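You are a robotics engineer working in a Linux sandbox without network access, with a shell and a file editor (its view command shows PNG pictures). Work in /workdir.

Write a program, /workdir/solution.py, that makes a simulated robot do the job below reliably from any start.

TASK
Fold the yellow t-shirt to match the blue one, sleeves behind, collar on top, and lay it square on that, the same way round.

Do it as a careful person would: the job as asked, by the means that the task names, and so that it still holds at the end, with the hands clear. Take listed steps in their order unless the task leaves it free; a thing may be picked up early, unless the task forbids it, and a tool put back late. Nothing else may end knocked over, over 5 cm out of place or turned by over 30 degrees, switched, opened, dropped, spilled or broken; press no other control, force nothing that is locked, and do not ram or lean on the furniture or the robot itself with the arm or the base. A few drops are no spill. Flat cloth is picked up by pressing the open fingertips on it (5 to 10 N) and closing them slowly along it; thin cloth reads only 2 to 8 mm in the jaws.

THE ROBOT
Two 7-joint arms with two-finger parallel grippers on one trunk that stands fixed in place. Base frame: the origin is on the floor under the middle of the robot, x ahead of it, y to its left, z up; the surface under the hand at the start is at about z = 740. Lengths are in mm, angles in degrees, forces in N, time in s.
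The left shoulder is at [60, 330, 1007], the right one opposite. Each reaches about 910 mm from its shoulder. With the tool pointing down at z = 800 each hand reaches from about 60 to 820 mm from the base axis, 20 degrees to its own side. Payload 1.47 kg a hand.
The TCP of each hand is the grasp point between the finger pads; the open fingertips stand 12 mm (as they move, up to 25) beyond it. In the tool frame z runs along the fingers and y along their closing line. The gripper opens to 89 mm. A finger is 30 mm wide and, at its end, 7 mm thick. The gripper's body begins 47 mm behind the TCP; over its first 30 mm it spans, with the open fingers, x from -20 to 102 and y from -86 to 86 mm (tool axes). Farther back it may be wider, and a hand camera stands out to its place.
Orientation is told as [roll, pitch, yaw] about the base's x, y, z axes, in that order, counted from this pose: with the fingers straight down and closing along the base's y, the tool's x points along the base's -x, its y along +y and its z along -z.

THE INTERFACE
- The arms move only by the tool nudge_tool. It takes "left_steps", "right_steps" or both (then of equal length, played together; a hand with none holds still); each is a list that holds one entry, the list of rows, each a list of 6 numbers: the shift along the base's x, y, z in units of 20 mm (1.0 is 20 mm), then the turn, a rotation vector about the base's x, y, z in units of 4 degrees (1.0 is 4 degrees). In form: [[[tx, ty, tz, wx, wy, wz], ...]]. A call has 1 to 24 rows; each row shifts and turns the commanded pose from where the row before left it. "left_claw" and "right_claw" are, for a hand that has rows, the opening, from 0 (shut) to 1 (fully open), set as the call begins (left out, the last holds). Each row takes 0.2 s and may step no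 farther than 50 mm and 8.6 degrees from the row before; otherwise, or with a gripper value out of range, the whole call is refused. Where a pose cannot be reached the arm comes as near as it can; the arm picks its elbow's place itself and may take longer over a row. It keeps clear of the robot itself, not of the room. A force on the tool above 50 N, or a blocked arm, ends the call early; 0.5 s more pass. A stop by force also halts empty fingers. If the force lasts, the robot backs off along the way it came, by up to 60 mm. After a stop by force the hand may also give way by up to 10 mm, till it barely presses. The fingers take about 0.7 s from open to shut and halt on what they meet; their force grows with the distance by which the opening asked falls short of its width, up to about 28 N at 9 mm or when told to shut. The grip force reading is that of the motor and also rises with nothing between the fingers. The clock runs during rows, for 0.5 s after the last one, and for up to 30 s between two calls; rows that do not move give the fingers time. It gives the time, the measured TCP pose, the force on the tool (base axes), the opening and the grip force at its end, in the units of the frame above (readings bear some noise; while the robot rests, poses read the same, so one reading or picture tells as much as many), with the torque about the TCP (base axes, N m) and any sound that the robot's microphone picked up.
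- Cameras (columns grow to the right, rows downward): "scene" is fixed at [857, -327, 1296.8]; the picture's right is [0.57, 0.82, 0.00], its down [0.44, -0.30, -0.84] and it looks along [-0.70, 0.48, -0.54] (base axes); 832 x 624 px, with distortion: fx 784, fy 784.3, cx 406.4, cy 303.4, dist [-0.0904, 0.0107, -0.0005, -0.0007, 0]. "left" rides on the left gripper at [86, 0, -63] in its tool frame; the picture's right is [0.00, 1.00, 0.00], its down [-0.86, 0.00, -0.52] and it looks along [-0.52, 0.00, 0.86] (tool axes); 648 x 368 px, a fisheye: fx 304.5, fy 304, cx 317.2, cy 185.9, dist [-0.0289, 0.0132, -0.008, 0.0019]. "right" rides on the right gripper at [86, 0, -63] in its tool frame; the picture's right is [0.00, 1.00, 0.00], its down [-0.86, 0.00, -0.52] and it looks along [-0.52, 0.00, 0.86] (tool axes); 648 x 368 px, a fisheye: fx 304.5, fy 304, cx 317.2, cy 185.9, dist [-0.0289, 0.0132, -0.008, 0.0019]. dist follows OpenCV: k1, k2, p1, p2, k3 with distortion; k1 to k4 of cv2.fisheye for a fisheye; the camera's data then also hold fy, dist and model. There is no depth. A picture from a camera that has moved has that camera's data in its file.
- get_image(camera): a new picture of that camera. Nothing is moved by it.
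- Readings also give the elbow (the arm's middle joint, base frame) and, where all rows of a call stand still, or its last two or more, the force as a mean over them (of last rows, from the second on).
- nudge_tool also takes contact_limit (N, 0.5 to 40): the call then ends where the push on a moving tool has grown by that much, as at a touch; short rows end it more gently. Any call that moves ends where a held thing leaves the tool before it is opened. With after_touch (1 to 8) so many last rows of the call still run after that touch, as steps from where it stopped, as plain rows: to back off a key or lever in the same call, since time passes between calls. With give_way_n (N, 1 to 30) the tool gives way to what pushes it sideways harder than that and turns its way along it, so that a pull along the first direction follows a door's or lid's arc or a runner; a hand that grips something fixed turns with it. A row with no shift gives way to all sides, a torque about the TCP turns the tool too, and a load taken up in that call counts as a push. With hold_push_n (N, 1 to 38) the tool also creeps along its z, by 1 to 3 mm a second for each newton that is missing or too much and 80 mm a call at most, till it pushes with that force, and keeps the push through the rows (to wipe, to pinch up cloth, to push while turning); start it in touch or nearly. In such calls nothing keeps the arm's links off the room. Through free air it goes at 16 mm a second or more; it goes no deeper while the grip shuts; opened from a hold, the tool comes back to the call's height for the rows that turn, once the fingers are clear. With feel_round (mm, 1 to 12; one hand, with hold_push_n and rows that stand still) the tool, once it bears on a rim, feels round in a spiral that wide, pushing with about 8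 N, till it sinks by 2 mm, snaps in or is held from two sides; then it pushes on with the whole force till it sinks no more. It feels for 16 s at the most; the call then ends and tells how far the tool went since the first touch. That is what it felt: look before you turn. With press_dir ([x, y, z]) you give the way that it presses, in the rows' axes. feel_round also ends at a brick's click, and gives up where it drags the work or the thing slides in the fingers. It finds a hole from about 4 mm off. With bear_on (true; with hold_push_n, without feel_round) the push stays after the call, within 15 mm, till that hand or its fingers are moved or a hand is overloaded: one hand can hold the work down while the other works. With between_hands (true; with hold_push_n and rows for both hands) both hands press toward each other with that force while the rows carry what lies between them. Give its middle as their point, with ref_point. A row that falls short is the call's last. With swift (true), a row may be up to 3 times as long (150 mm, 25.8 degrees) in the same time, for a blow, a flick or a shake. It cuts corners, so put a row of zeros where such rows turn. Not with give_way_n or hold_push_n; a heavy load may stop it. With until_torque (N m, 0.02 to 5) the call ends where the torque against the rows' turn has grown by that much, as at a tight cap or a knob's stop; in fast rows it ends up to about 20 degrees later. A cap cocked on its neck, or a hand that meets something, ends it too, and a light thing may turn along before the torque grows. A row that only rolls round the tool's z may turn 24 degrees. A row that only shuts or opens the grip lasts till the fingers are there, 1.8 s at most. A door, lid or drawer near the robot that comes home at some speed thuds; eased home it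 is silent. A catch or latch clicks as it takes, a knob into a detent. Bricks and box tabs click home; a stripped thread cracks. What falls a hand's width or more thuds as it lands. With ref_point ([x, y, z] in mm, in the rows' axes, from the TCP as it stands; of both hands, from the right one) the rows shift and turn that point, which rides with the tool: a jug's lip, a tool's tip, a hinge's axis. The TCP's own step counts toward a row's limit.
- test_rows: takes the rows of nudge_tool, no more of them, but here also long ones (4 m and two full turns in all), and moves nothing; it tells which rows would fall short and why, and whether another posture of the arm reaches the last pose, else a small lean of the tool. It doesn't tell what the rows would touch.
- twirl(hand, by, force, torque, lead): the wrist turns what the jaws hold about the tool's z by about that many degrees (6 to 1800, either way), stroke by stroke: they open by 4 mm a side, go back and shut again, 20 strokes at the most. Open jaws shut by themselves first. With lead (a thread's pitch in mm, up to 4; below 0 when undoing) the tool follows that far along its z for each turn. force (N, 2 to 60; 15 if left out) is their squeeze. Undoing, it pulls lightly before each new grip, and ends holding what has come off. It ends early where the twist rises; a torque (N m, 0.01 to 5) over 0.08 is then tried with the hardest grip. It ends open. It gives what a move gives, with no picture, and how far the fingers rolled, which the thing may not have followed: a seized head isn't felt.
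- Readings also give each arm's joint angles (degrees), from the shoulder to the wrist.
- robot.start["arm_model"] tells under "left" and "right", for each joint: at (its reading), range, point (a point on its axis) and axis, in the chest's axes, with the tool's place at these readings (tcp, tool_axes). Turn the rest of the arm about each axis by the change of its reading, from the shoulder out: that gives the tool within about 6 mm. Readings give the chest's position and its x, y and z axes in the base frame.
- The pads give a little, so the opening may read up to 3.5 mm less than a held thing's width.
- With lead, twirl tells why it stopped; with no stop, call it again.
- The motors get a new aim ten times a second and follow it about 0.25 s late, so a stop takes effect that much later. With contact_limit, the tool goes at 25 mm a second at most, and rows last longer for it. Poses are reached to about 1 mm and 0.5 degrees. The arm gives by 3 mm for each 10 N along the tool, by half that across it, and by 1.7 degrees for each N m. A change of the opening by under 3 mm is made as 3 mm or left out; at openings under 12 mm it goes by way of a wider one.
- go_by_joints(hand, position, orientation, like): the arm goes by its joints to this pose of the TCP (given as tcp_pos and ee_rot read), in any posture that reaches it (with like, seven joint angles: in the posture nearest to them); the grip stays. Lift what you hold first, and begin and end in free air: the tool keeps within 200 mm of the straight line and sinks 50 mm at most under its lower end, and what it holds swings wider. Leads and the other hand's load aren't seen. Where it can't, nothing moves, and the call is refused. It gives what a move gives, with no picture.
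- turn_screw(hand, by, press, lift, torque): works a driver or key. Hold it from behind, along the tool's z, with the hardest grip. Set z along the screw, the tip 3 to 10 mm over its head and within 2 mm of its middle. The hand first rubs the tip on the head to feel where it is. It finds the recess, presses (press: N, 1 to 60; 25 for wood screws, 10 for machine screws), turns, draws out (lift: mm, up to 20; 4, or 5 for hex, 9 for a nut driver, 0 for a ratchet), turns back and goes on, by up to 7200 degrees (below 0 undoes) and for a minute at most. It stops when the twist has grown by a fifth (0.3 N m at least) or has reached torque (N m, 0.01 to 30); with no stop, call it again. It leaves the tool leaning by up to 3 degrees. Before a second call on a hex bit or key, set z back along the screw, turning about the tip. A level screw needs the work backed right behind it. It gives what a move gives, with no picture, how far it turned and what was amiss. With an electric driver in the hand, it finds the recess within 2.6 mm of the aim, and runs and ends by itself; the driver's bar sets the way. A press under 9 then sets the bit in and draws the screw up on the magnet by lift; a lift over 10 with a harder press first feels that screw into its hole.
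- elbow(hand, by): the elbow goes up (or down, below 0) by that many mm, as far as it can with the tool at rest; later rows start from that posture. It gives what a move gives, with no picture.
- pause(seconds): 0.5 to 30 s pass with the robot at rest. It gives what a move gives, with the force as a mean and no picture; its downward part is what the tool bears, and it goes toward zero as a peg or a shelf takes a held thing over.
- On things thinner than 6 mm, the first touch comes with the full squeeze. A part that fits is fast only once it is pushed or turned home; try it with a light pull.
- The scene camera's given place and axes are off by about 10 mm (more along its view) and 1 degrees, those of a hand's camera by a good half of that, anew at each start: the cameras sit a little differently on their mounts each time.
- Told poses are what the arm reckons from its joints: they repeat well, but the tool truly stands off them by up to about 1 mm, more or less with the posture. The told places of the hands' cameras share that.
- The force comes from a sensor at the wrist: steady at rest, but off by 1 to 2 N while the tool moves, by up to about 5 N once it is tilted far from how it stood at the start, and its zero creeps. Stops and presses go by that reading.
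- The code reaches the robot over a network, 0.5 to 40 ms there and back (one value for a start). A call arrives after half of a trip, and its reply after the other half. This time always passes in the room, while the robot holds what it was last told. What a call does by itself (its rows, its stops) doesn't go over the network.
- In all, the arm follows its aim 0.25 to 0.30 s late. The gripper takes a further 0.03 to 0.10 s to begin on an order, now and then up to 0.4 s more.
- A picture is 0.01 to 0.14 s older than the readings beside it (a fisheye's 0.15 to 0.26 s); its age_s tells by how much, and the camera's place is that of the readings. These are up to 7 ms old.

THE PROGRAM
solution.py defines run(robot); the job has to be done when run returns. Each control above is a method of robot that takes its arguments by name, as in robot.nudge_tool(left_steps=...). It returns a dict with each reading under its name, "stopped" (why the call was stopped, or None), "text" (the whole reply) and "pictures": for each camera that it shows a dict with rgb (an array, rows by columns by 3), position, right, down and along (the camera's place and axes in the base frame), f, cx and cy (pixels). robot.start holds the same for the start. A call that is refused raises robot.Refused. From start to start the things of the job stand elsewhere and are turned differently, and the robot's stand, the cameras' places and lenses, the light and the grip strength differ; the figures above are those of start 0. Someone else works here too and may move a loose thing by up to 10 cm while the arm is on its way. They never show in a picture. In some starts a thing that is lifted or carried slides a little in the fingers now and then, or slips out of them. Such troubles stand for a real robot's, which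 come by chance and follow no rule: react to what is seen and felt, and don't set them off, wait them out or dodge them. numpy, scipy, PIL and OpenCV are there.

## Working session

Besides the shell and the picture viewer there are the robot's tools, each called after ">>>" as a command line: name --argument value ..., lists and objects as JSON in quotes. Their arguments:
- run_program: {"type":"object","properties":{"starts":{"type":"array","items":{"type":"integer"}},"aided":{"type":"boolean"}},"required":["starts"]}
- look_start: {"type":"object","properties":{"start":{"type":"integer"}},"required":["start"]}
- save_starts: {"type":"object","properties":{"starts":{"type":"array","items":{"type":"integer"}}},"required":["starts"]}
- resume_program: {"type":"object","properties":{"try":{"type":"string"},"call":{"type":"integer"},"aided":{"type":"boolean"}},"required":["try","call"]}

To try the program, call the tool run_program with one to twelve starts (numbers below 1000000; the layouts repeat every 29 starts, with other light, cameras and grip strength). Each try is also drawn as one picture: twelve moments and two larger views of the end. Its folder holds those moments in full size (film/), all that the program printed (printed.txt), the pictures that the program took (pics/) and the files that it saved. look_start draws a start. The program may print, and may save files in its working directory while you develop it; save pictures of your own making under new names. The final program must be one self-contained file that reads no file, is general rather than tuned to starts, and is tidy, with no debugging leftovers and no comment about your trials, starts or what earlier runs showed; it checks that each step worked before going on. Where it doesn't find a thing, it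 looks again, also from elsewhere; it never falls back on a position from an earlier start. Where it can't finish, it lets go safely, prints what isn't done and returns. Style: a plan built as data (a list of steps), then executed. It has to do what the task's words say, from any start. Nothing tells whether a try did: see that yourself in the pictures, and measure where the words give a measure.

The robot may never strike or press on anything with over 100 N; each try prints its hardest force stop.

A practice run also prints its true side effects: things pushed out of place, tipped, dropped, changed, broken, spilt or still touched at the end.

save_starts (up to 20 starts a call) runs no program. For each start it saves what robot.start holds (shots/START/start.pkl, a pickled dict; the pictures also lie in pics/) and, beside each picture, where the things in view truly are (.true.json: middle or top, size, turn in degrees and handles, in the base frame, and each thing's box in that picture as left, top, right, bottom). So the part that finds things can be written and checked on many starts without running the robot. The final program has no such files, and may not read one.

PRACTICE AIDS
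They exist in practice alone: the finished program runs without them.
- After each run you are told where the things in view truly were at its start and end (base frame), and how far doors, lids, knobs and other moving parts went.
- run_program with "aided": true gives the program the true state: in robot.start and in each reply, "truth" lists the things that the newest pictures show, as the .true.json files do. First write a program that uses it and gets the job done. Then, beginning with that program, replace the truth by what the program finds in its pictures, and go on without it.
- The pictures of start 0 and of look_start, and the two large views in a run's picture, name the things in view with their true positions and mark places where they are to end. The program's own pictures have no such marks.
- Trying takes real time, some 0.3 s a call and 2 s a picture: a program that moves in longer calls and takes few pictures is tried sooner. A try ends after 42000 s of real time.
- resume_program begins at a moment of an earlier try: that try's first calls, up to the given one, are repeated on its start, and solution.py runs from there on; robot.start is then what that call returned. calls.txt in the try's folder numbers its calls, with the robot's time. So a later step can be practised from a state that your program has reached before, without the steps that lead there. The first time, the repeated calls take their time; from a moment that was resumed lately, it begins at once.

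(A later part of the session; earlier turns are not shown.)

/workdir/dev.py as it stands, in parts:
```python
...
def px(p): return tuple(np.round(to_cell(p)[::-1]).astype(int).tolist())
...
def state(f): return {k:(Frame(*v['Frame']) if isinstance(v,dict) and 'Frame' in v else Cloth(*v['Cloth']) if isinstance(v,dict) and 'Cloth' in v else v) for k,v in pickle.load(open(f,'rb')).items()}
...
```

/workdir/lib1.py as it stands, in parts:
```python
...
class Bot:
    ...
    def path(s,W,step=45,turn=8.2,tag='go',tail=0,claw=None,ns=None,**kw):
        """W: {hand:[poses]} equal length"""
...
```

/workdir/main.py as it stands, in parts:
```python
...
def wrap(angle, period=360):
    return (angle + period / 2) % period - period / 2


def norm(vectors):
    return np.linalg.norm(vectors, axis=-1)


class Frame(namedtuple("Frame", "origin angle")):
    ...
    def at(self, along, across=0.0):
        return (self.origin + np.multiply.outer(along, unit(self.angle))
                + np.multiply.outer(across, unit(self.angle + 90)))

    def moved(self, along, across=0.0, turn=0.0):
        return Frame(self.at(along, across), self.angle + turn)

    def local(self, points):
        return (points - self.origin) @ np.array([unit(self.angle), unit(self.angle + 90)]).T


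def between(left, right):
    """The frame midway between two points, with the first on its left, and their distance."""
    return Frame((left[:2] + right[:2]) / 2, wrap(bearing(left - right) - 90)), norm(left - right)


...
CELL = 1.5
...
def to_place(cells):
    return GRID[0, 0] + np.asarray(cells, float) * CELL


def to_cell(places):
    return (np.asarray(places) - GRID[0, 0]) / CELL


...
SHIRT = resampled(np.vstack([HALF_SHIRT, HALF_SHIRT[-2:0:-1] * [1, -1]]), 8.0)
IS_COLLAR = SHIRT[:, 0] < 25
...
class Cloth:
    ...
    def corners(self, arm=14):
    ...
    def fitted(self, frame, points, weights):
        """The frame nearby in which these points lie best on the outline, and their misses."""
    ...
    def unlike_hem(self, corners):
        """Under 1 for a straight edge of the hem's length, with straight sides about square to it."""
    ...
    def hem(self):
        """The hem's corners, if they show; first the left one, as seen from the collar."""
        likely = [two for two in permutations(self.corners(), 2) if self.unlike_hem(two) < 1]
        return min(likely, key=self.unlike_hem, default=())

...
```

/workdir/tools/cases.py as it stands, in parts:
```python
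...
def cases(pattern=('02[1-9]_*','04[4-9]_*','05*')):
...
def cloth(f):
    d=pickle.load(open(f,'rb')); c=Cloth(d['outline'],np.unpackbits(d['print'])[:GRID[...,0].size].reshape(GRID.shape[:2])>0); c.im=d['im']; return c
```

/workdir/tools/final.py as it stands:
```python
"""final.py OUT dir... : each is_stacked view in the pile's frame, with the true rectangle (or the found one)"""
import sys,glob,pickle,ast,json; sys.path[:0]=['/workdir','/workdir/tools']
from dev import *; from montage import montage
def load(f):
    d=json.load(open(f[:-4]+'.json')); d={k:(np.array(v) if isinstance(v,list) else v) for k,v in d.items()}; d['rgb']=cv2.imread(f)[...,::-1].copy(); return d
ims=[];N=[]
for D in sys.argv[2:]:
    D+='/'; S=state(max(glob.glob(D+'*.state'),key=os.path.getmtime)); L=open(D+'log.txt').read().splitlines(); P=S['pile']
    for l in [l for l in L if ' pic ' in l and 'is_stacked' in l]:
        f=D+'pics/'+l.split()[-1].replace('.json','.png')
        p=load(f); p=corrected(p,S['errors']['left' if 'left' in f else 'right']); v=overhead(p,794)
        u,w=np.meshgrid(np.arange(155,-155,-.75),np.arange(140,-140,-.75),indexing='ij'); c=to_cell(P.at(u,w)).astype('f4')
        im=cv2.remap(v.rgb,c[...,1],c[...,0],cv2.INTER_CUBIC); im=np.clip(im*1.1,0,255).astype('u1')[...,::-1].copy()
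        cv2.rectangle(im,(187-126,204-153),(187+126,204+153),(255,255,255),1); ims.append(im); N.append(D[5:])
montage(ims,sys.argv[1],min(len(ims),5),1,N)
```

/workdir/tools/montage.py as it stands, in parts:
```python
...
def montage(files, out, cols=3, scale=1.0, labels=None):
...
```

```bash
cd /workdir; cat dev.py; cat tools/cases.py; cat tools/ev.py; cat tools/final2.py; ls runs | tail -30
```

```text
"""dev wrapper: logs the calls of main.Job"""
import sys, os, time, pickle, traceback
sys.path.insert(0,'/workdir')
import main
from main import *
class Proxy:
    def __init__(s,robot):
        s.r=robot; s.start=robot.start; s.Refused=robot.Refused; s.f=open('log.txt','a'); s.t0=time.time(); s.n=0; s.arms=None; s.extra=()
    def say(s,*a): print(*a,file=s.f,flush=True)
    def __getattr__(s,name):
        def call(**kw):
            r=getattr(s.r,name)(**kw); s.n+=1
            tag='/'.join(f.name for f in traceback.extract_stack()[:-1] if f.filename.endswith('main.py') and f.name not in('send','play','<listcomp>','run','stay','attempt'))
            if name=='get_image':
                s.say(f'#{s.n} pic',tag,sorted(os.listdir('pics'))[-1]); T=r.get('truth') or []
                if isinstance(T,dict): T=T.get('things',[])
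                for t in T:
                    if 'yellow' in t['name'] and kw['camera']!='left' or 'blue' in t['name'] and 'is_stacked' in tag: s.say('   TRUE',{k:v for k,v in t.items() if k!='box'})
                return r
            A=Arms.__new__(Arms); A.reading=r; P=A.poses()
            if name!='go_by_joints' or 'left_grip_width' in r:
              s.say(f"#{s.n} [{time.time()-s.t0:4.0f} {r['clock']:5.1f}] {tag}",*[f"| {' '.join(str(int(round(v))) for v in P[h])} F{r[h+'_ft_force'][2]:.0f} w{r[h+'_grip_width']:.1f} J{','.join(str(int(round(v))) for v in np.array(r[h+'_joint angles'])[[0,1,2,6]])}" for h in HANDS],(r['stopped'] or '')[:60],*[(k+': '+str(v))[:150] for k,v in r.items() if 'reach' in k or 'sound' in k or 'clear' in k])
            if s.extra and tag in s.extra: s.get_image(camera='scene')
            return r
        return call
def px(p): return tuple(np.round(to_cell(p)[::-1]).astype(int).tolist())
class Dev(Job):
    def __init__(s,robot):
        s.p=Proxy(robot); s.k=0; super().__init__(s.p); s.say=s.p.say
    def cloth_in(s,pictures,height,share):
        c=super().cloth_in(pictures,height,share); s.k+=1
        V=[overhead(p,height) for p in pictures]
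        w=[cv2.distanceTransform(v.seen.astype('u1'),cv2.DIST_L2,3)[...,None]**3+1e-6 for v in V]
        im=(sum(v.rgb*x for v,x in zip(V,w))/sum(w)).astype('u1')
        pickle.dump(dict(im=im,outline=None if c is None else c.outline,print=None if c is None else np.packbits(c.print),n=s.p.n),open(f'seen{s.k:02d}.pkl','wb'))
        if c is not None:
            f,ms=c.as_spread(); s.say(f'   seen{s.k:02d} area {c.area/100:.0f} up {c.face_up} hem {len(c.hem())} fit {np.abs(ms).mean():.1f} {np.round(f.origin)} {wrap(f.angle):.0f}')
        return c
    def note(s,name,**facts):
        f=lambda v: f'{np.round(v.origin).tolist()}@{wrap(v.angle):.1f}' if isinstance(v,Frame) else np.round(np.asarray(v,float)).astype(int).tolist()
        s.say('   NOTE',name,*[f'{k}={f(v)}' for k,v in facts.items()])
    def pic(s,c): s.robot.get_image(camera=c)
    def save(s,name):
        d={k:({'Frame':tuple(v)} if isinstance(v,Frame) else {'Cloth':(v.outline,v.print)} if isinstance(v,Cloth) else v) for k,v in s.__dict__.items() if k not in('robot','arms','p','say','k')}; d['wall']=s.arms.wall
        pickle.dump(d,open(name+'.state','wb')); s.say('== saved',name,'after call',s.p.n)
    def load(s,path):
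        d=state('/workdir/runs/'+path+'.state'); s.arms.wall=d.pop('wall'); s.__dict__.update(d)
def start_no(): return int(os.getcwd().split('start')[-1])
def variant_():pass
def state(f): return {k:(Frame(*v['Frame']) if isinstance(v,dict) and 'Frame' in v else Cloth(*v['Cloth']) if isinstance(v,dict) and 'Cloth' in v else v) for k,v in pickle.load(open(f,'rb')).items()}
def variant():
    n=int(open('/tmp/variant').read()); open('/tmp/variant','w').write(str(n+1)); return n
import sys,glob,re,ast; sys.path[:0]=['/workdir','/workdir/tools']
from dev import *
def cases(pattern=('02[1-9]_*','04[4-9]_*','05*')):
    for D in sorted(d for p in pattern for d in glob.glob(f'/workdir/runs/{p}/')):
        T=None; last=None; act=None; n=0
        if not os.path.exists(D+'log.txt'): continue
        for l in open(D+'log.txt'):
            if 'TRUE' in l and 'yellow' in l: T=ast.literal_eval(l.split('TRUE ')[1])
            m=re.search(r'\] spread/(fling|fetch|turn_hem|lay_by_hem)',l)
            if m: act=m[1]
            m=re.match(r'\s+seen(\d+)',l)
            if m: last=m[1]
            if 'NOTE spread' in l:
                n+=1; yield f'{D}seen{last}.pkl',act,n,(np.array(T['own_corners'])[:2,:2] if T and 'own_corners' in T else None)
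def cloth(f):
    d=pickle.load(open(f,'rb')); c=Cloth(d['outline'],np.unpackbits(d['print'])[:GRID[...,0].size].reshape(GRID.shape[:2])>0); c.im=d['im']; return c
import sys,glob,re,textwrap; sys.path[:0]=['/workdir','/workdir/tools']
from dev import *
exec(textwrap.dedent(open('/tmp/new_check.txt').read()))
class Q:
    def note(s,n,**k): s.k={a:np.round(np.asarray(b,float)).astype(int).tolist() for a,b in k.items()}
for D in sys.argv[1:]:
    D+='/'; S=state(max(glob.glob(D+'*.state'),key=lambda f:int(f.split('_')[-1][:-6]))); L=open(D+'log.txt').read().splitlines()
    for i,l in enumerate(L):
        if 'NOTE stacked' in l:
            d=pickle.load(open(D+L[i-1].split()[0]+'.pkl','rb')); q=Q(); q.__dict__.update(S)
            u=untidiness(q,Cloth(d['outline'],np.zeros(GRID.shape[:2],bool))); print(D[5:],round(u,2),q.k)
"""final2.py OUT dir... : like final.py, from the seen pickles"""
import sys,glob,re; sys.path[:0]=['/workdir','/workdir/tools']
from dev import *; from montage import montage
ims=[];N=[]
for D in sys.argv[2:]:
    D+='/'; S=state(max(glob.glob(D+'*.state'),key=lambda f:int(f.split('_')[-1][:-6]))); L=open(D+'log.txt').read().splitlines(); P=S['pile']
    for i,l in enumerate(L):
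        if 'NOTE stacked' in l:
            d=pickle.load(open(D+L[i-1].split()[0]+'.pkl','rb'))
            u,w=np.meshgrid(np.arange(155,-155,-1),np.arange(140,-140,-1),indexing='ij'); c=to_cell(P.at(u,w)).astype('f4')
            im=cv2.remap(d['im'],c[...,1],c[...,0],cv2.INTER_CUBIC)[...,::-1].copy()
            cv2.rectangle(im,(140-94,152-114),(140+94,152+114),(255,255,255),1); ims.append(im); N.append(D[5:])
montage(ims,sys.argv[1],min(len(ims),6),1,N)
038_start91
039_start91
040_start91
041_start91
042_start91
043_start91
044_start118
044_start126
044_start128
044_start129
044_start131
044_start132
044_start133
044_start136
044_start139
044_start140
044_start143
044_start144
045_start145
045_start146
045_start148
045_start149
045_start150
045_start151
045_start152
045_start153
045_start154
045_start156
045_start163
045_start164
```

```bash
cd /workdir && python3 tools/final2.py /tmp/f.png runs/045_* && ls runs/045_start145 | head -50; cat runs/045_start145/printed.txt; grep TRUE runs/044_start118/log.txt | tail -4
```

```text
calls.txt
film
film.png
log.txt
pics
printed.txt
s0_0.state
s0_1.state
s1_2.state
s2_3.state
s3_4.state
s4_5.state
s5_6.state
seen01.pkl
seen02.pkl
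seen03.pkl
seen04.pkl
seen05.pkl
seen06.pkl
seen07.pkl
seen08.pkl
seen09.pkl
seen10.pkl
seen11.pkl
seen12.pkl
seen13.pkl
seen14.pkl
solution.py
The yellow shirt lies folded on the blue one.
   TRUE {'name': 'yellow t-shirt', 'centre': [578.0, -100.0, 796.0], 'corners': [[493.0, -12.0, 805.0], [494.0, -195.0, 807.0], [705.0, -174.0, 783.0], [679.0, 11.0, 782.0]], 'top_z': 820.0, 'own_corners': [[655.0, -26.0, 784.0], [641.0, -175.0, 792.0], [634.0, -111.0, 785.0], [596.0, -97.0, 788.0]], 'lies_open': 0.29, 'neck': [701.0, -86.0, 781.0]}
   TRUE {'name': 'yellow t-shirt', 'centre': [576.0, -100.0, 796.0], 'corners': [[483.0, -11.0, 797.0], [484.0, -191.0, 807.0], [701.0, -180.0, 783.0], [680.0, 7.0, 782.0]], 'top_z': 819.0, 'own_corners': [[655.0, -26.0, 784.0], [642.0, -175.0, 791.0], [634.0, -111.0, 785.0], [596.0, -97.0, 787.0]], 'lies_open': 0.31, 'neck': [700.0, -91.0, 782.0]}
   TRUE {'name': 'yellow t-shirt', 'centre': [576.0, -100.0, 796.0], 'corners': [[483.0, -11.0, 797.0], [484.0, -191.0, 807.0], [701.0, -180.0, 783.0], [680.0, 7.0, 782.0]], 'top_z': 819.0, 'own_corners': [[655.0, -26.0, 784.0], [642.0, -175.0, 791.0], [634.0, -111.0, 785.0], [596.0, -97.0, 787.0]], 'lies_open': 0.31, 'neck': [700.0, -91.0, 782.0]}
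   TRUE {'name': 'yellow t-shirt', 'centre': [576.0, -100.0, 796.0], 'corners': [[483.0, -11.0, 797.0], [484.0, -191.0, 807.0], [701.0, -180.0, 783.0], [680.0, 7.0, 782.0]], 'top_z': 819.0, 'own_corners': [[655.0, -26.0, 784.0], [642.0, -175.0, 791.0], [634.0, -111.0, 785.0], [596.0, -97.0, 787.0]], 'lies_open': 0.31, 'neck': [700.0, -91.0, 782.0]}
```

View /tmp/f.png

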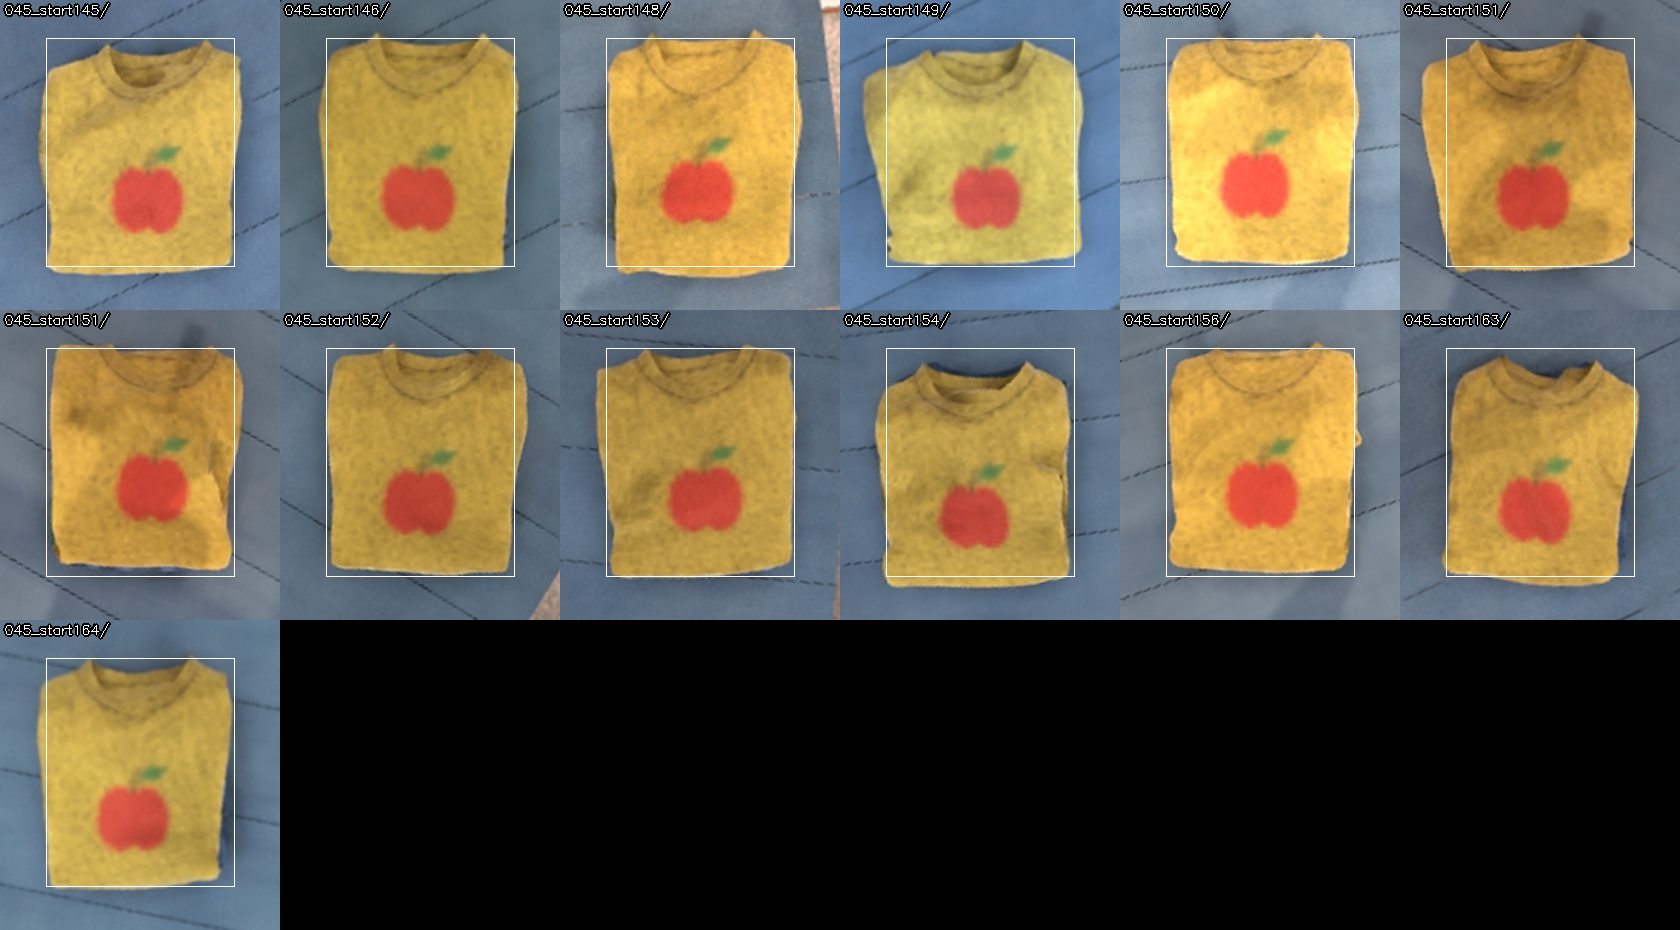

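```bash
cd /workdir && cp /tmp/st2.py tools/st2.py && cat > /tmp/st3.py <<'E'
import sys; sys.path[:0]=['/workdir','/workdir/tools']
from cases import *; from montage import montage
def prof(c):
    g=np.log(c.im[...,:2].astype('f4').mean(2)+4); o=c.outline
    way=np.roll(o,-6,0)-np.roll(o,6,0); inward=way[:,::-1]*[-1,1]/norm(way)[:,None]
    P=o[:,None]+np.arange(3,37,CELL)[:,None]*inward[:,None]
    v=ndimage.gaussian_filter1d(ndimage.map_coordinates(g,np.moveaxis(to_cell(P),-1,0),order=1),3,axis=0,mode='wrap')
    d=np.minimum(v[:,:-8],v[:,8:])-v[:,4:-4]
    return ndimage.median_filter(d,(21,1),mode='wrap')
if __name__=='__main__':
  ims=[];N=[];D=[]
  for f,act,n,H in cases(('04[45]_*',)):
    c=cloth(f); p=prof(c); d=p.max(1)
    if H is not None and norm(H[0]-H[1])>270 and n==1:
        F,span=between(*H); l=F.local(c.outline); on=(abs(l[:,0])<25)&(abs(l[:,1])<span/2-20)
        D.append(np.percentile(9+1.5*p[on].argmax(1),[10,50,90]))
    if not ('start149' in f or 'start151' in f): continue
    im=np.pad(c.im,((250,250),(250,250),(0,0))); o=c.outline; m=(o.min(0)+o.max(0))/2
    for q in o[d>.026]: cv2.circle(im,px(q+375),3,(255,0,0),-1)
    for k in c.corners(): cv2.circle(im,px(k.place+375),4,(0,255,0),-1)
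    j,i=px(m+375); r=190; ims.append(im[i-r:i+r,j-r:j+r][::-1,::-1,::-1].copy()); N.append(f[23:-11]+' '+f[-6:-4]+' '+str(act)[:4]+' H'*bool(c.hem()))
  print(np.round(D)); print(len(ims)); montage(ims,'/tmp/a.png',9,.55,N)
E
python3 /tmp/st3.py
```

```text
[[ 9. 12. 14.]
 [12. 12. 14.]
 [10. 12. 14.]
 [10. 12. 12.]
 [12. 12. 12.]
 [12. 12. 12.]
 [12. 12. 12.]
 [10. 10. 12.]
 [ 9. 10. 12.]
 [10. 10. 12.]
 [10. 12. 12.]
 [10. 12. 12.]]
63
```

View /tmp/a.png

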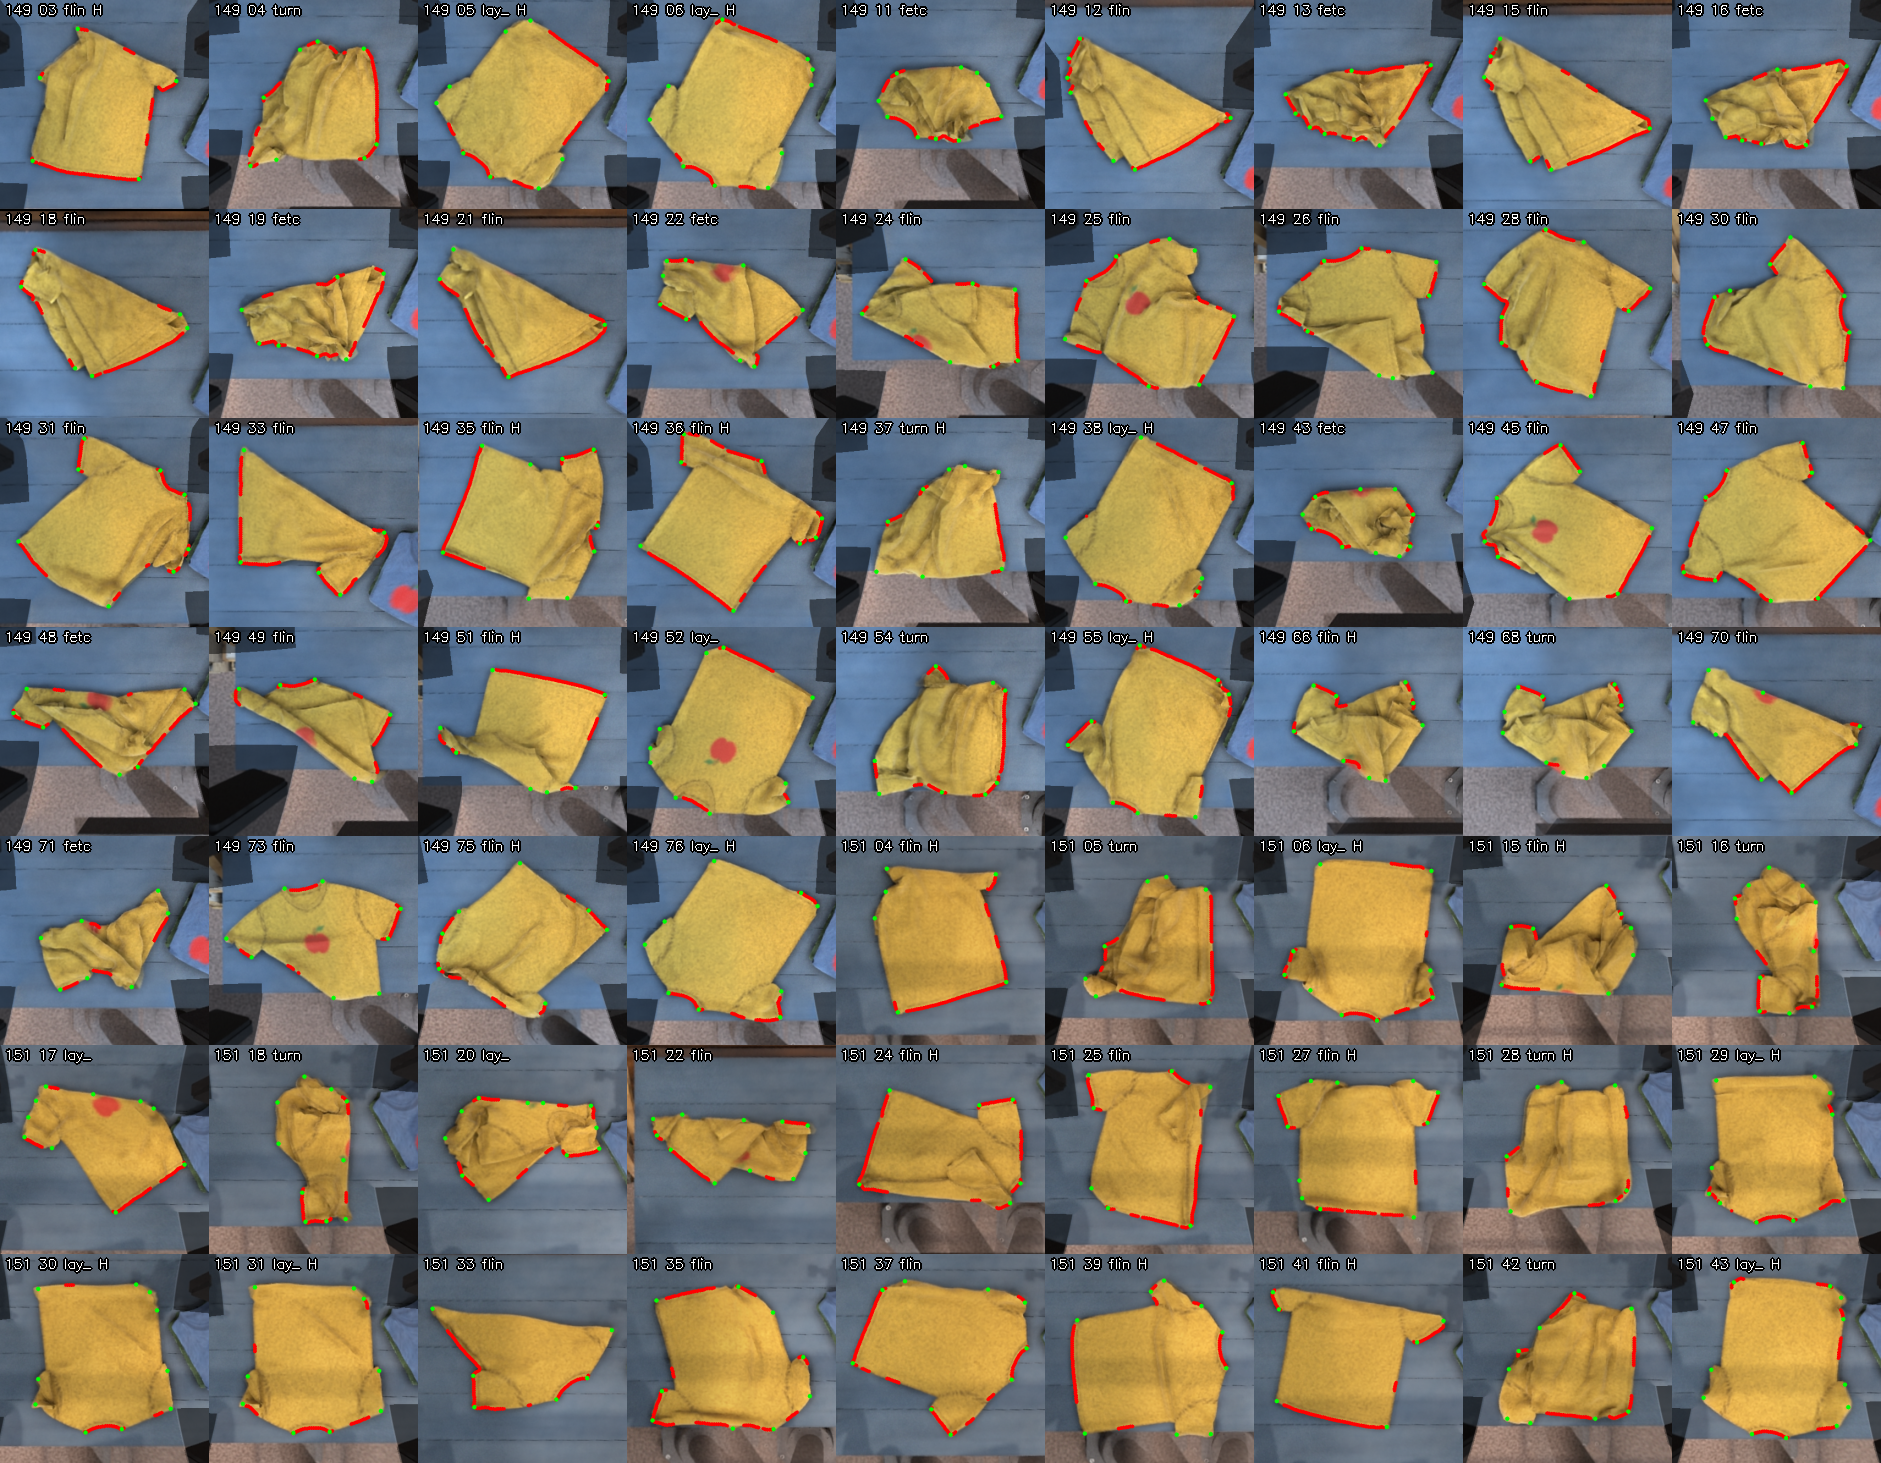

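```bash
cd /workdir && cat > /tmp/ar.py <<'E'
import sys; sys.path[:0]=['/workdir','/workdir/tools']
from cases import *
R=[]
for f,act,n,H in cases():
    if act not in('fling','fetch'): continue
    c=cloth(f); h=c.hem()
    if not h: continue
    ok=None if H is None else max(min(norm(k.place-q) for q in H) for k in h)<45
    R.append((round(c.area/100),ok,n,round(c.unlike_hem(h),2),f[14:]))
for r in sorted(R,key=lambda r:r[0])[:22]: print(r)
print([r for r in R if r[1] is not None and not r[1]]); print(len(R), max(r[0] for r in R))
E
python3 /tmp/ar.py; grep -h "NOTE spread" runs/04[45]_*/log.txt | awk '{print $5,$6,$7,$8,$9,$10,$11}' | awk -F'[= ]' '$2<30 && $4<30' 
```

```text
(590, None, 34, np.float64(0.86), '045_start149/seen66.pkl')
(708, None, 4, np.float64(0.92), '045_start151/seen15.pkl')
(883, None, 30, np.float64(0.42), '045_start149/seen51.pkl')
(917, np.True_, 8, np.float64(0.6), '023_start53/seen18.pkl')
(970, np.True_, 1, np.float64(0.56), '044_start143/seen04.pkl')
(973, np.True_, 1, np.float64(0.77), '024_start76/seen04.pkl')
(978, np.True_, 7, np.float64(0.84), '023_start47/seen18.pkl')
(990, np.True_, 10, np.float64(0.22), '023_start53/seen20.pkl')
(992, None, 1, np.float64(0.85), '045_start164/seen03.pkl')
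(1003, np.True_, 1, np.float64(0.69), '026_start95/seen03.pkl')
(1013, np.True_, 7, np.float64(0.67), '023_start53/seen17.pkl')
(1014, np.True_, 1, np.float64(0.73), '024_start62/seen03.pkl')
(1028, np.True_, 1, np.float64(0.54), '044_start118/seen03.pkl')
(1031, np.True_, 1, np.float64(0.42), '044_start132/seen04.pkl')
(1034, np.True_, 10, np.float64(0.88), '023_start32/seen20.pkl')
(1048, np.True_, 1, np.float64(0.46), '044_start131/seen03.pkl')
(1049, np.True_, 7, np.float64(0.35), '023_start33/seen21.pkl')
(1049, None, 10, np.float64(0.52), '045_start151/seen24.pkl')
(1051, np.True_, 1, np.float64(0.65), '023_start46/seen03.pkl')
(1051, np.True_, 12, np.float64(0.44), '023_start60/seen18.pkl')
(1053, np.True_, 1, np.float64(0.46), '044_start139/seen04.pkl')
(1058, np.True_, 12, np.float64(0.27), '023_start32/seen22.pkl')
[(1100, np.False_, 6, np.float64(0.97), '025_start62/seen13.pkl')]
89 1349
collar=27 side=19 sleeves=[205, 133] end=[376, 386, 381]
collar=15 side=8 sleeves=[227, 190] end=[425, 427, 436]
collar=24 side=17 sleeves=[208, 156] end=[378, 379, 375]
collar=12 side=6 sleeves=[200, 177] end=[424, 424, 424]
collar=24 side=17 sleeves=[207, 159] end=[375, 377, 373]
collar=9 side=8 sleeves=[205, 199] end=[428, 429, 426]
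collar=23 side=21 sleeves=[203, 152] end=[378, 376, 370]
collar=12 side=9 sleeves=[209, 191] end=[427, 431, 433]
collar=29 side=22 sleeves=[224, 141] end=[380, 389, 391]
collar=10 side=8 sleeves=[203, 214] end=[430, 435, 433]
collar=29 side=19 sleeves=[212, 152] end=[383, 387, 384]
collar=11 side=8 sleeves=[198, 198] end=[420, 424, 412]
collar=12 side=8 sleeves=[203, 185] end=[429, 430, 421]
collar=22 side=21 sleeves=[197, 147] end=[383, 380, 372]
collar=14 side=6 sleeves=[206, 186] end=[421, 428, 427]
collar=26 side=18 sleeves=[212, 143] end=[380, 383, 376]
collar=11 side=9 sleeves=[223, 210] end=[410, 424, 429]
collar=23 side=18 sleeves=[202, 151] end=[383, 381, 374]
collar=10 side=9 sleeves=[202, 187] end=[422, 425, 421]
collar=6 side=7 sleeves=[200, 193] end=[424, 430, 426]
collar=12 side=6 sleeves=[211, 203] end=[431, 432, 423]
collar=25 side=24 sleeves=[208, 153] end=[374, 373, 367]
collar=12 side=10 sleeves=[229, 181] end=[426, 424, 418]
collar=28 side=21 sleeves=[211, 152] end=[375, 374, 370]
collar=10 side=9 sleeves=[206, 210] end=[433, 427, 425]
collar=22 side=14 sleeves=[219, 146] end=[379, 381, 380]
collar=10 side=7 sleeves=[205, 196] end=[421, 420, 412]
collar=26 side=18 sleeves=[212, 158] end=[379, 391, 390]
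collar=9 side=14 sleeves=[191, 187] end=[413, 413, 404]
collar=15 side=9 sleeves=[192, 190] end=[417, 422, 410]
collar=22 side=28 sleeves=[200, 234] end=[421, 418, 374]
collar=23 side=7 sleeves=[190, 251] end=[391, 385, 391]
collar=28 side=10 sleeves=[222, 235] end=[382, 374, 375]
collar=11 side=10 sleeves=[185, 200] end=[430, 424, 413]
collar=12 side=6 sleeves=[183, 219] end=[417, 430, 429]
collar=11 side=12 sleeves=[214, 185] end=[408, 433, 428]
collar=14 side=17 sleeves=[184, 235] end=[426, 406, 381]
collar=10 side=6 sleeves=[218, 181] end=[423, 425, 422]
collar=26 side=12 sleeves=[201, 155] end=[381, 382, 379]
collar=7 side=9 sleeves=[217, 193] end=[430, 429, 421]
collar=13 side=20 sleeves=[188, 178] end=[392, 399, 403]
collar=10 side=21 sleeves=[191, 181] end=[390, 400, 412]
collar=10 side=23 sleeves=[192, 190] end=[394, 405, 412]
collar=15 side=6 sleeves=[217, 221] end=[400, 419, 419]
collar=8 side=8 sleeves=[194, 201] end=[425, 432, 421]
collar=7 side=9 sleeves=[221, 212] end=[419, 432, 433]
collar=11 side=6 sleeves=[204, 200] end=[415, 424, 417]
collar=26 side=14 sleeves=[212, 158] end=[380, 381, 376]
collar=12 side=10 sleeves=[223, 212] end=[424, 429, 427]
collar=26 side=14 sleeves=[211, 144] end=[378, 384, 382]
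collar=10 side=7 sleeves=[230, 185] end=[421, 424, 424]
collar=25 side=18 sleeves=[200, 150] end=[387, 386, 376]
collar=11 side=6 sleeves=[188, 180] end=[427, 430, 431]
collar=9 side=7 sleeves=[198, 209] end=[426, 427, 418]
```

```bash
cd /workdir && cat > /tmp/col.py <<'E'
import sys,glob,re,ast; sys.path[:0]=['/workdir','/workdir/tools']
from cases import *
for D in sorted(glob.glob('runs/04[45]_*/')+glob.glob('runs/02[56]_*/')):
    if not glob.glob(D+'*.state'): continue
    S=state(max(glob.glob(D+'*.state'),key=lambda f:int(f.split('_')[-1][:-6]))); L=open(D+'log.txt').read().splitlines(); P=S['pile']; T=None
    for i,l in enumerate(L):
        if 'TRUE' in l and 'yellow' in l: T=ast.literal_eval(l.split('TRUE ')[1])
        if 'NOTE stacked' in l:
            c=cloth(D+L[i-1].split()[0]+'.pkl')
            top=P.local(c.outline)[:,0].max()
            fits=[c.fitted(P.moved(top,a,180),SHIRT[IS_COLLAR],1) for a in(-20,0,20)]
            f,m=min(fits,key=lambda f:np.abs(f[1]).mean())
            loc=P.local(c.outline); mid=(loc[:,1].max()+loc[:,1].min())/2
            ap=P.local(to_place(ndimage.center_of_mass(c.print)))
            print(D[5:],'collar',round(P.local(f.at(14))[1]),'miss',round(np.abs(m).mean(),1),'turn',round(wrap(f.angle-P.angle-180)),'true',None if T is None or 'neck' not in T else round(P.local(np.array(T['neck'][:2]))[1]),'mid',round(mid),round(P.local(c.middle)[1]),'apple',np.round(ap))
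E
python3 /tmp/col.py
```

```text
025_start61/ collar -18 miss 4.3 turn -5 true 3 mid -4 0 apple [-54.   4.]
025_start63/ collar -21 miss 5.0 turn -3 true -19 mid -3 -1 apple [-64.  -0.]
025_start76/ collar -20 miss 3.8 turn -5 true -15 mid -2 -1 apple [-59.  -5.]
025_start82/ collar -19 miss 4.3 turn -6 true -13 mid -4 0 apple [-54.  -0.]
026_start105/ collar -7 miss 2.9 turn -2 true -17 mid -5 -3 apple [-39.  -3.]
026_start111/ collar -2 miss 2.2 turn 4 true -14 mid -8 -6 apple [-38.   3.]
026_start89/ collar -20 miss 3.5 turn -4 true -12 mid 5 1 apple [-20.  -9.]
026_start91/ collar -17 miss 4.9 turn 3 true 1 mid 8 2 apple [-12.  -6.]
026_start95/ collar -25 miss 3.8 turn -4 true -25 mid -5 -6 apple [-21. -13.]
044_start118/ collar 7 miss 3.5 turn 5 true 13 mid 7 5 apple [-34.   8.]
044_start126/ collar 16 miss 2.6 turn 9 true 15 mid 10 5 apple [-43.   2.]
044_start128/ collar 2 miss 3.4 turn 1 true 0 mid 4 2 apple [-43.   1.]
044_start129/ collar -18 miss 2.8 turn -4 true -16 mid 1 -1 apple [-36.  -6.]
044_start131/ collar -20 miss 2.8 turn -6 true -19 mid -11 -5 apple [-43.   3.]
044_start132/ collar -16 miss 3.4 turn -3 true -12 mid 0 0 apple [-43.  -4.]
044_start133/ collar -26 miss 3.1 turn -6 true -24 mid -5 -3 apple [-40. -15.]
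044_start136/ collar 0 miss 3.0 turn 3 true 6 mid 2 2 apple [-44.   5.]
044_start139/ collar 11 miss 2.8 turn 4 true 6 mid 5 3 apple [-33.  -4.]
044_start140/ collar -14 miss 2.7 turn -2 true -17 mid -4 -5 apple [-51.  -4.]
044_start143/ collar 1 miss 4.0 turn 7 true 8 mid 7 4 apple [-40.   9.]
044_start144/ collar -37 miss 3.1 turn -10 true -38 mid -7 -4 apple [-37. -14.]
045_start145/ collar -19 miss 3.2 turn 2 true None mid 0 -1 apple [-45.  -8.]
045_start146/ collar -16 miss 3.5 turn -2 true None mid 2 2 apple [-43.   2.]
045_start148/ collar -4 miss 3.3 turn 2 true None mid -4 -4 apple [-37.   3.]
045_start149/ collar 0 miss 2.9 turn 4 true None mid 7 2 apple [-43.  -6.]
045_start150/ collar -18 miss 3.7 turn -3 true None mid -2 -2 apple [-30.   5.]
045_start151/ collar 11 miss 3.4 turn 2 true None mid 12 8 apple [-42.   7.]
045_start151/ collar 9 miss 3.9 turn -2 true None mid -6 -3 apple [-23. -12.]
045_start152/ collar -20 miss 3.1 turn -2 true None mid -6 -4 apple [-37.   1.]
045_start153/ collar 10 miss 3.6 turn 4 true None mid 4 2 apple [-35.  -5.]
045_start154/ collar 0 miss 3.9 turn 1 true None mid 7 6 apple [-53.   6.]
045_start156/ collar -18 miss 3.5 turn -1 true None mid -4 -3 apple [-30.  -2.]
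045_start163/ collar -4 miss 3.3 turn -4 true None mid 0 1 apple [-46.   5.]
045_start164/ collar 9 miss 3.7 turn 0 true None mid 6 6 apple [-43.   7.]
```

```bash
cd /workdir && python3 tools/final2.py /tmp/f.png runs/044_* && cat tools/skew.py && python3 tools/skew.py runs/044_*
```

```text
"""neck's lateral offset through the stack step"""
import sys,re,ast,glob; sys.path.insert(0,'/workdir')
from main import *
def R(a): return ','.join(str(int(round(v))) for v in a)
for d in sys.argv[1:]:
    T=None; out=[]; F=B=None; G=None; want=0; blue=None
    for l in open(d+'/log.txt'):
        if 'TRUE' in l and 'yellow' in l:
            T=ast.literal_eval(l.split('TRUE ')[1])
            if want and 'neck' in T: out.append(f"[n{G.local(np.array(T['neck'][:2]))[1]:.0f} h{G.local(np.mean(T['own_corners'][:2],0)[:2])[1]:.0f}]")
            want=0
        if 'TRUE' in l and 'blue' in l: blue=ast.literal_eval(l.split('TRUE ')[1])
        if '|' in l and 'stack' in l:
            want=0; G=between(*[np.array(x.split()[:3],float) for x in l.split('|')[1:3]])[0]
            if 'press_and_close' in l: pw=re.findall(r'w([\d.]+)',l); G0=G
        if re.search(r'pic stack/(\w+/)?move',l): want=1
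        m=re.search(r'NOTE (folded|packet) frame=\[(.*?), (.*?)\]@(\S+)',l)
        if m and T:
            X=Frame(np.array([float(m[2]),float(m[3])]),float(m[4]))
            if m[1]=='folded': F=X
            elif F is not None:
                B=X; out=[f"dang {B.angle-F.angle:.1f} {re.search('fold=(.*?]) ',l)[1]} neck {B.local(np.array(T['neck'][:2]))[1]:.0f} hem "+' '.join(R(B.local(np.array(o[:2]))) for o in T['own_corners'][:2])]
        if 'NOTE stacked' in l and B is not None:
            P=Frame(np.array(blue['centre'][:2]),blue['yaw']+90) if blue else None
            print(d[5:].replace('start',''),' '.join(out),'w'+'/'.join(pw),'grip',R([B.local(G0.origin)[1],G0.angle-B.angle]),'final neck',P and R(P.local(np.array(T['neck'][:2]))),re.search(r'turn=\S+',l)[0]); break
044_118 dang 0.5 [215, 216, 213] neck 1 hem -94,15 -69,-28 [n17 h5] [n16 h1] [n16 h2] [n18 h3] w5.2/5.2 grip 1,1 final neck None turn=3
044_126 dang -1.0 [207, 211, 210] neck -7 hem -92,11 -93,-20 [n9 h5] [n5 h-0] [n6 h3] [n16 h7] w7.6/6.3 grip -1,0 final neck 98,15 turn=4
044_128 dang 3.0 [215, 216, 215] neck 1 hem -97,22 -88,-22 [n4 h16] [n-1 h10] [n1 h12] [n4 h16] w5.3/6.5 grip 0,0 final neck 107,2 turn=2
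044_129 dang 1.0 [214, 215, 213] neck -5 hem -94,18 -93,-24 [n-4 h16] [n-5 h5] [n-9 h8] [n-18 h9] w6.3/6.3 grip 0,0 final neck 106,-15 turn=0
044_131 dang 1.5 [210, 211, 210] neck -3 hem -90,-1 -91,-23 [n-16 h-6] [n-21 h-4] [n-23 h-6] [n-17 h-6] w7.2/6.4 grip 1,-1 final neck 107,-17 turn=-5
044_132 dang 0.5 [214, 218, 217] neck -1 hem -71,41 -95,-18 [n-10 h15] [n-13 h10] [n-12 h13] [n-13 h14] w8.5/7.1 grip 0,-1 final neck 104,-7 turn=-1
044_133 dang 2.0 [209, 214, 211] neck -4 hem -90,6 -81,-13 [n-15 h20] [n-20 h16] [n-23 h15] [n-20 h20] w6.1/7.5 grip 2,1 final neck 108,-23 turn=-2
044_136 dang 1.0 [217, 217, 215] neck -5 hem -93,16 -92,-24 [n8 h-6] [n1 h-17] [n4 h-14] [n10 h-12] w7.9/6.5 grip 0,0 final neck 108,4 turn=1
044_139 dang 0.0 [210, 213, 211] neck -6 hem -88,5 -79,-55 [n1 h4] [n1 h5] [n-1 h4] [n4 h2] w7.2/6.5 grip 0,0 final neck None turn=2
044_140 dang 0.5 [214, 217, 218] neck -0 hem -93,29 -97,-18 [n-9 h11] [n-13 h4] [n-14 h4] [n-8 h7] w8.2/6.5 grip -1,0 final neck 91,-16 turn=-3
044_143 dang 1.0 [210, 211, 209] neck -6 hem -89,-3 -102,-27 [n10 h5] [n4 h-3] [n7 h5] [n14 h10] w7.3/6.6 grip 1,0 final neck None turn=4
044_144 dang -1.5 [217, 219, 219] neck -9 hem -90,21 -76,-28 [n-27 h9] [n-24 h8] [n-25 h10] [n-35 h4] w6.0/6.4 grip 1,0 final neck 110,-36 turn=-3
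```

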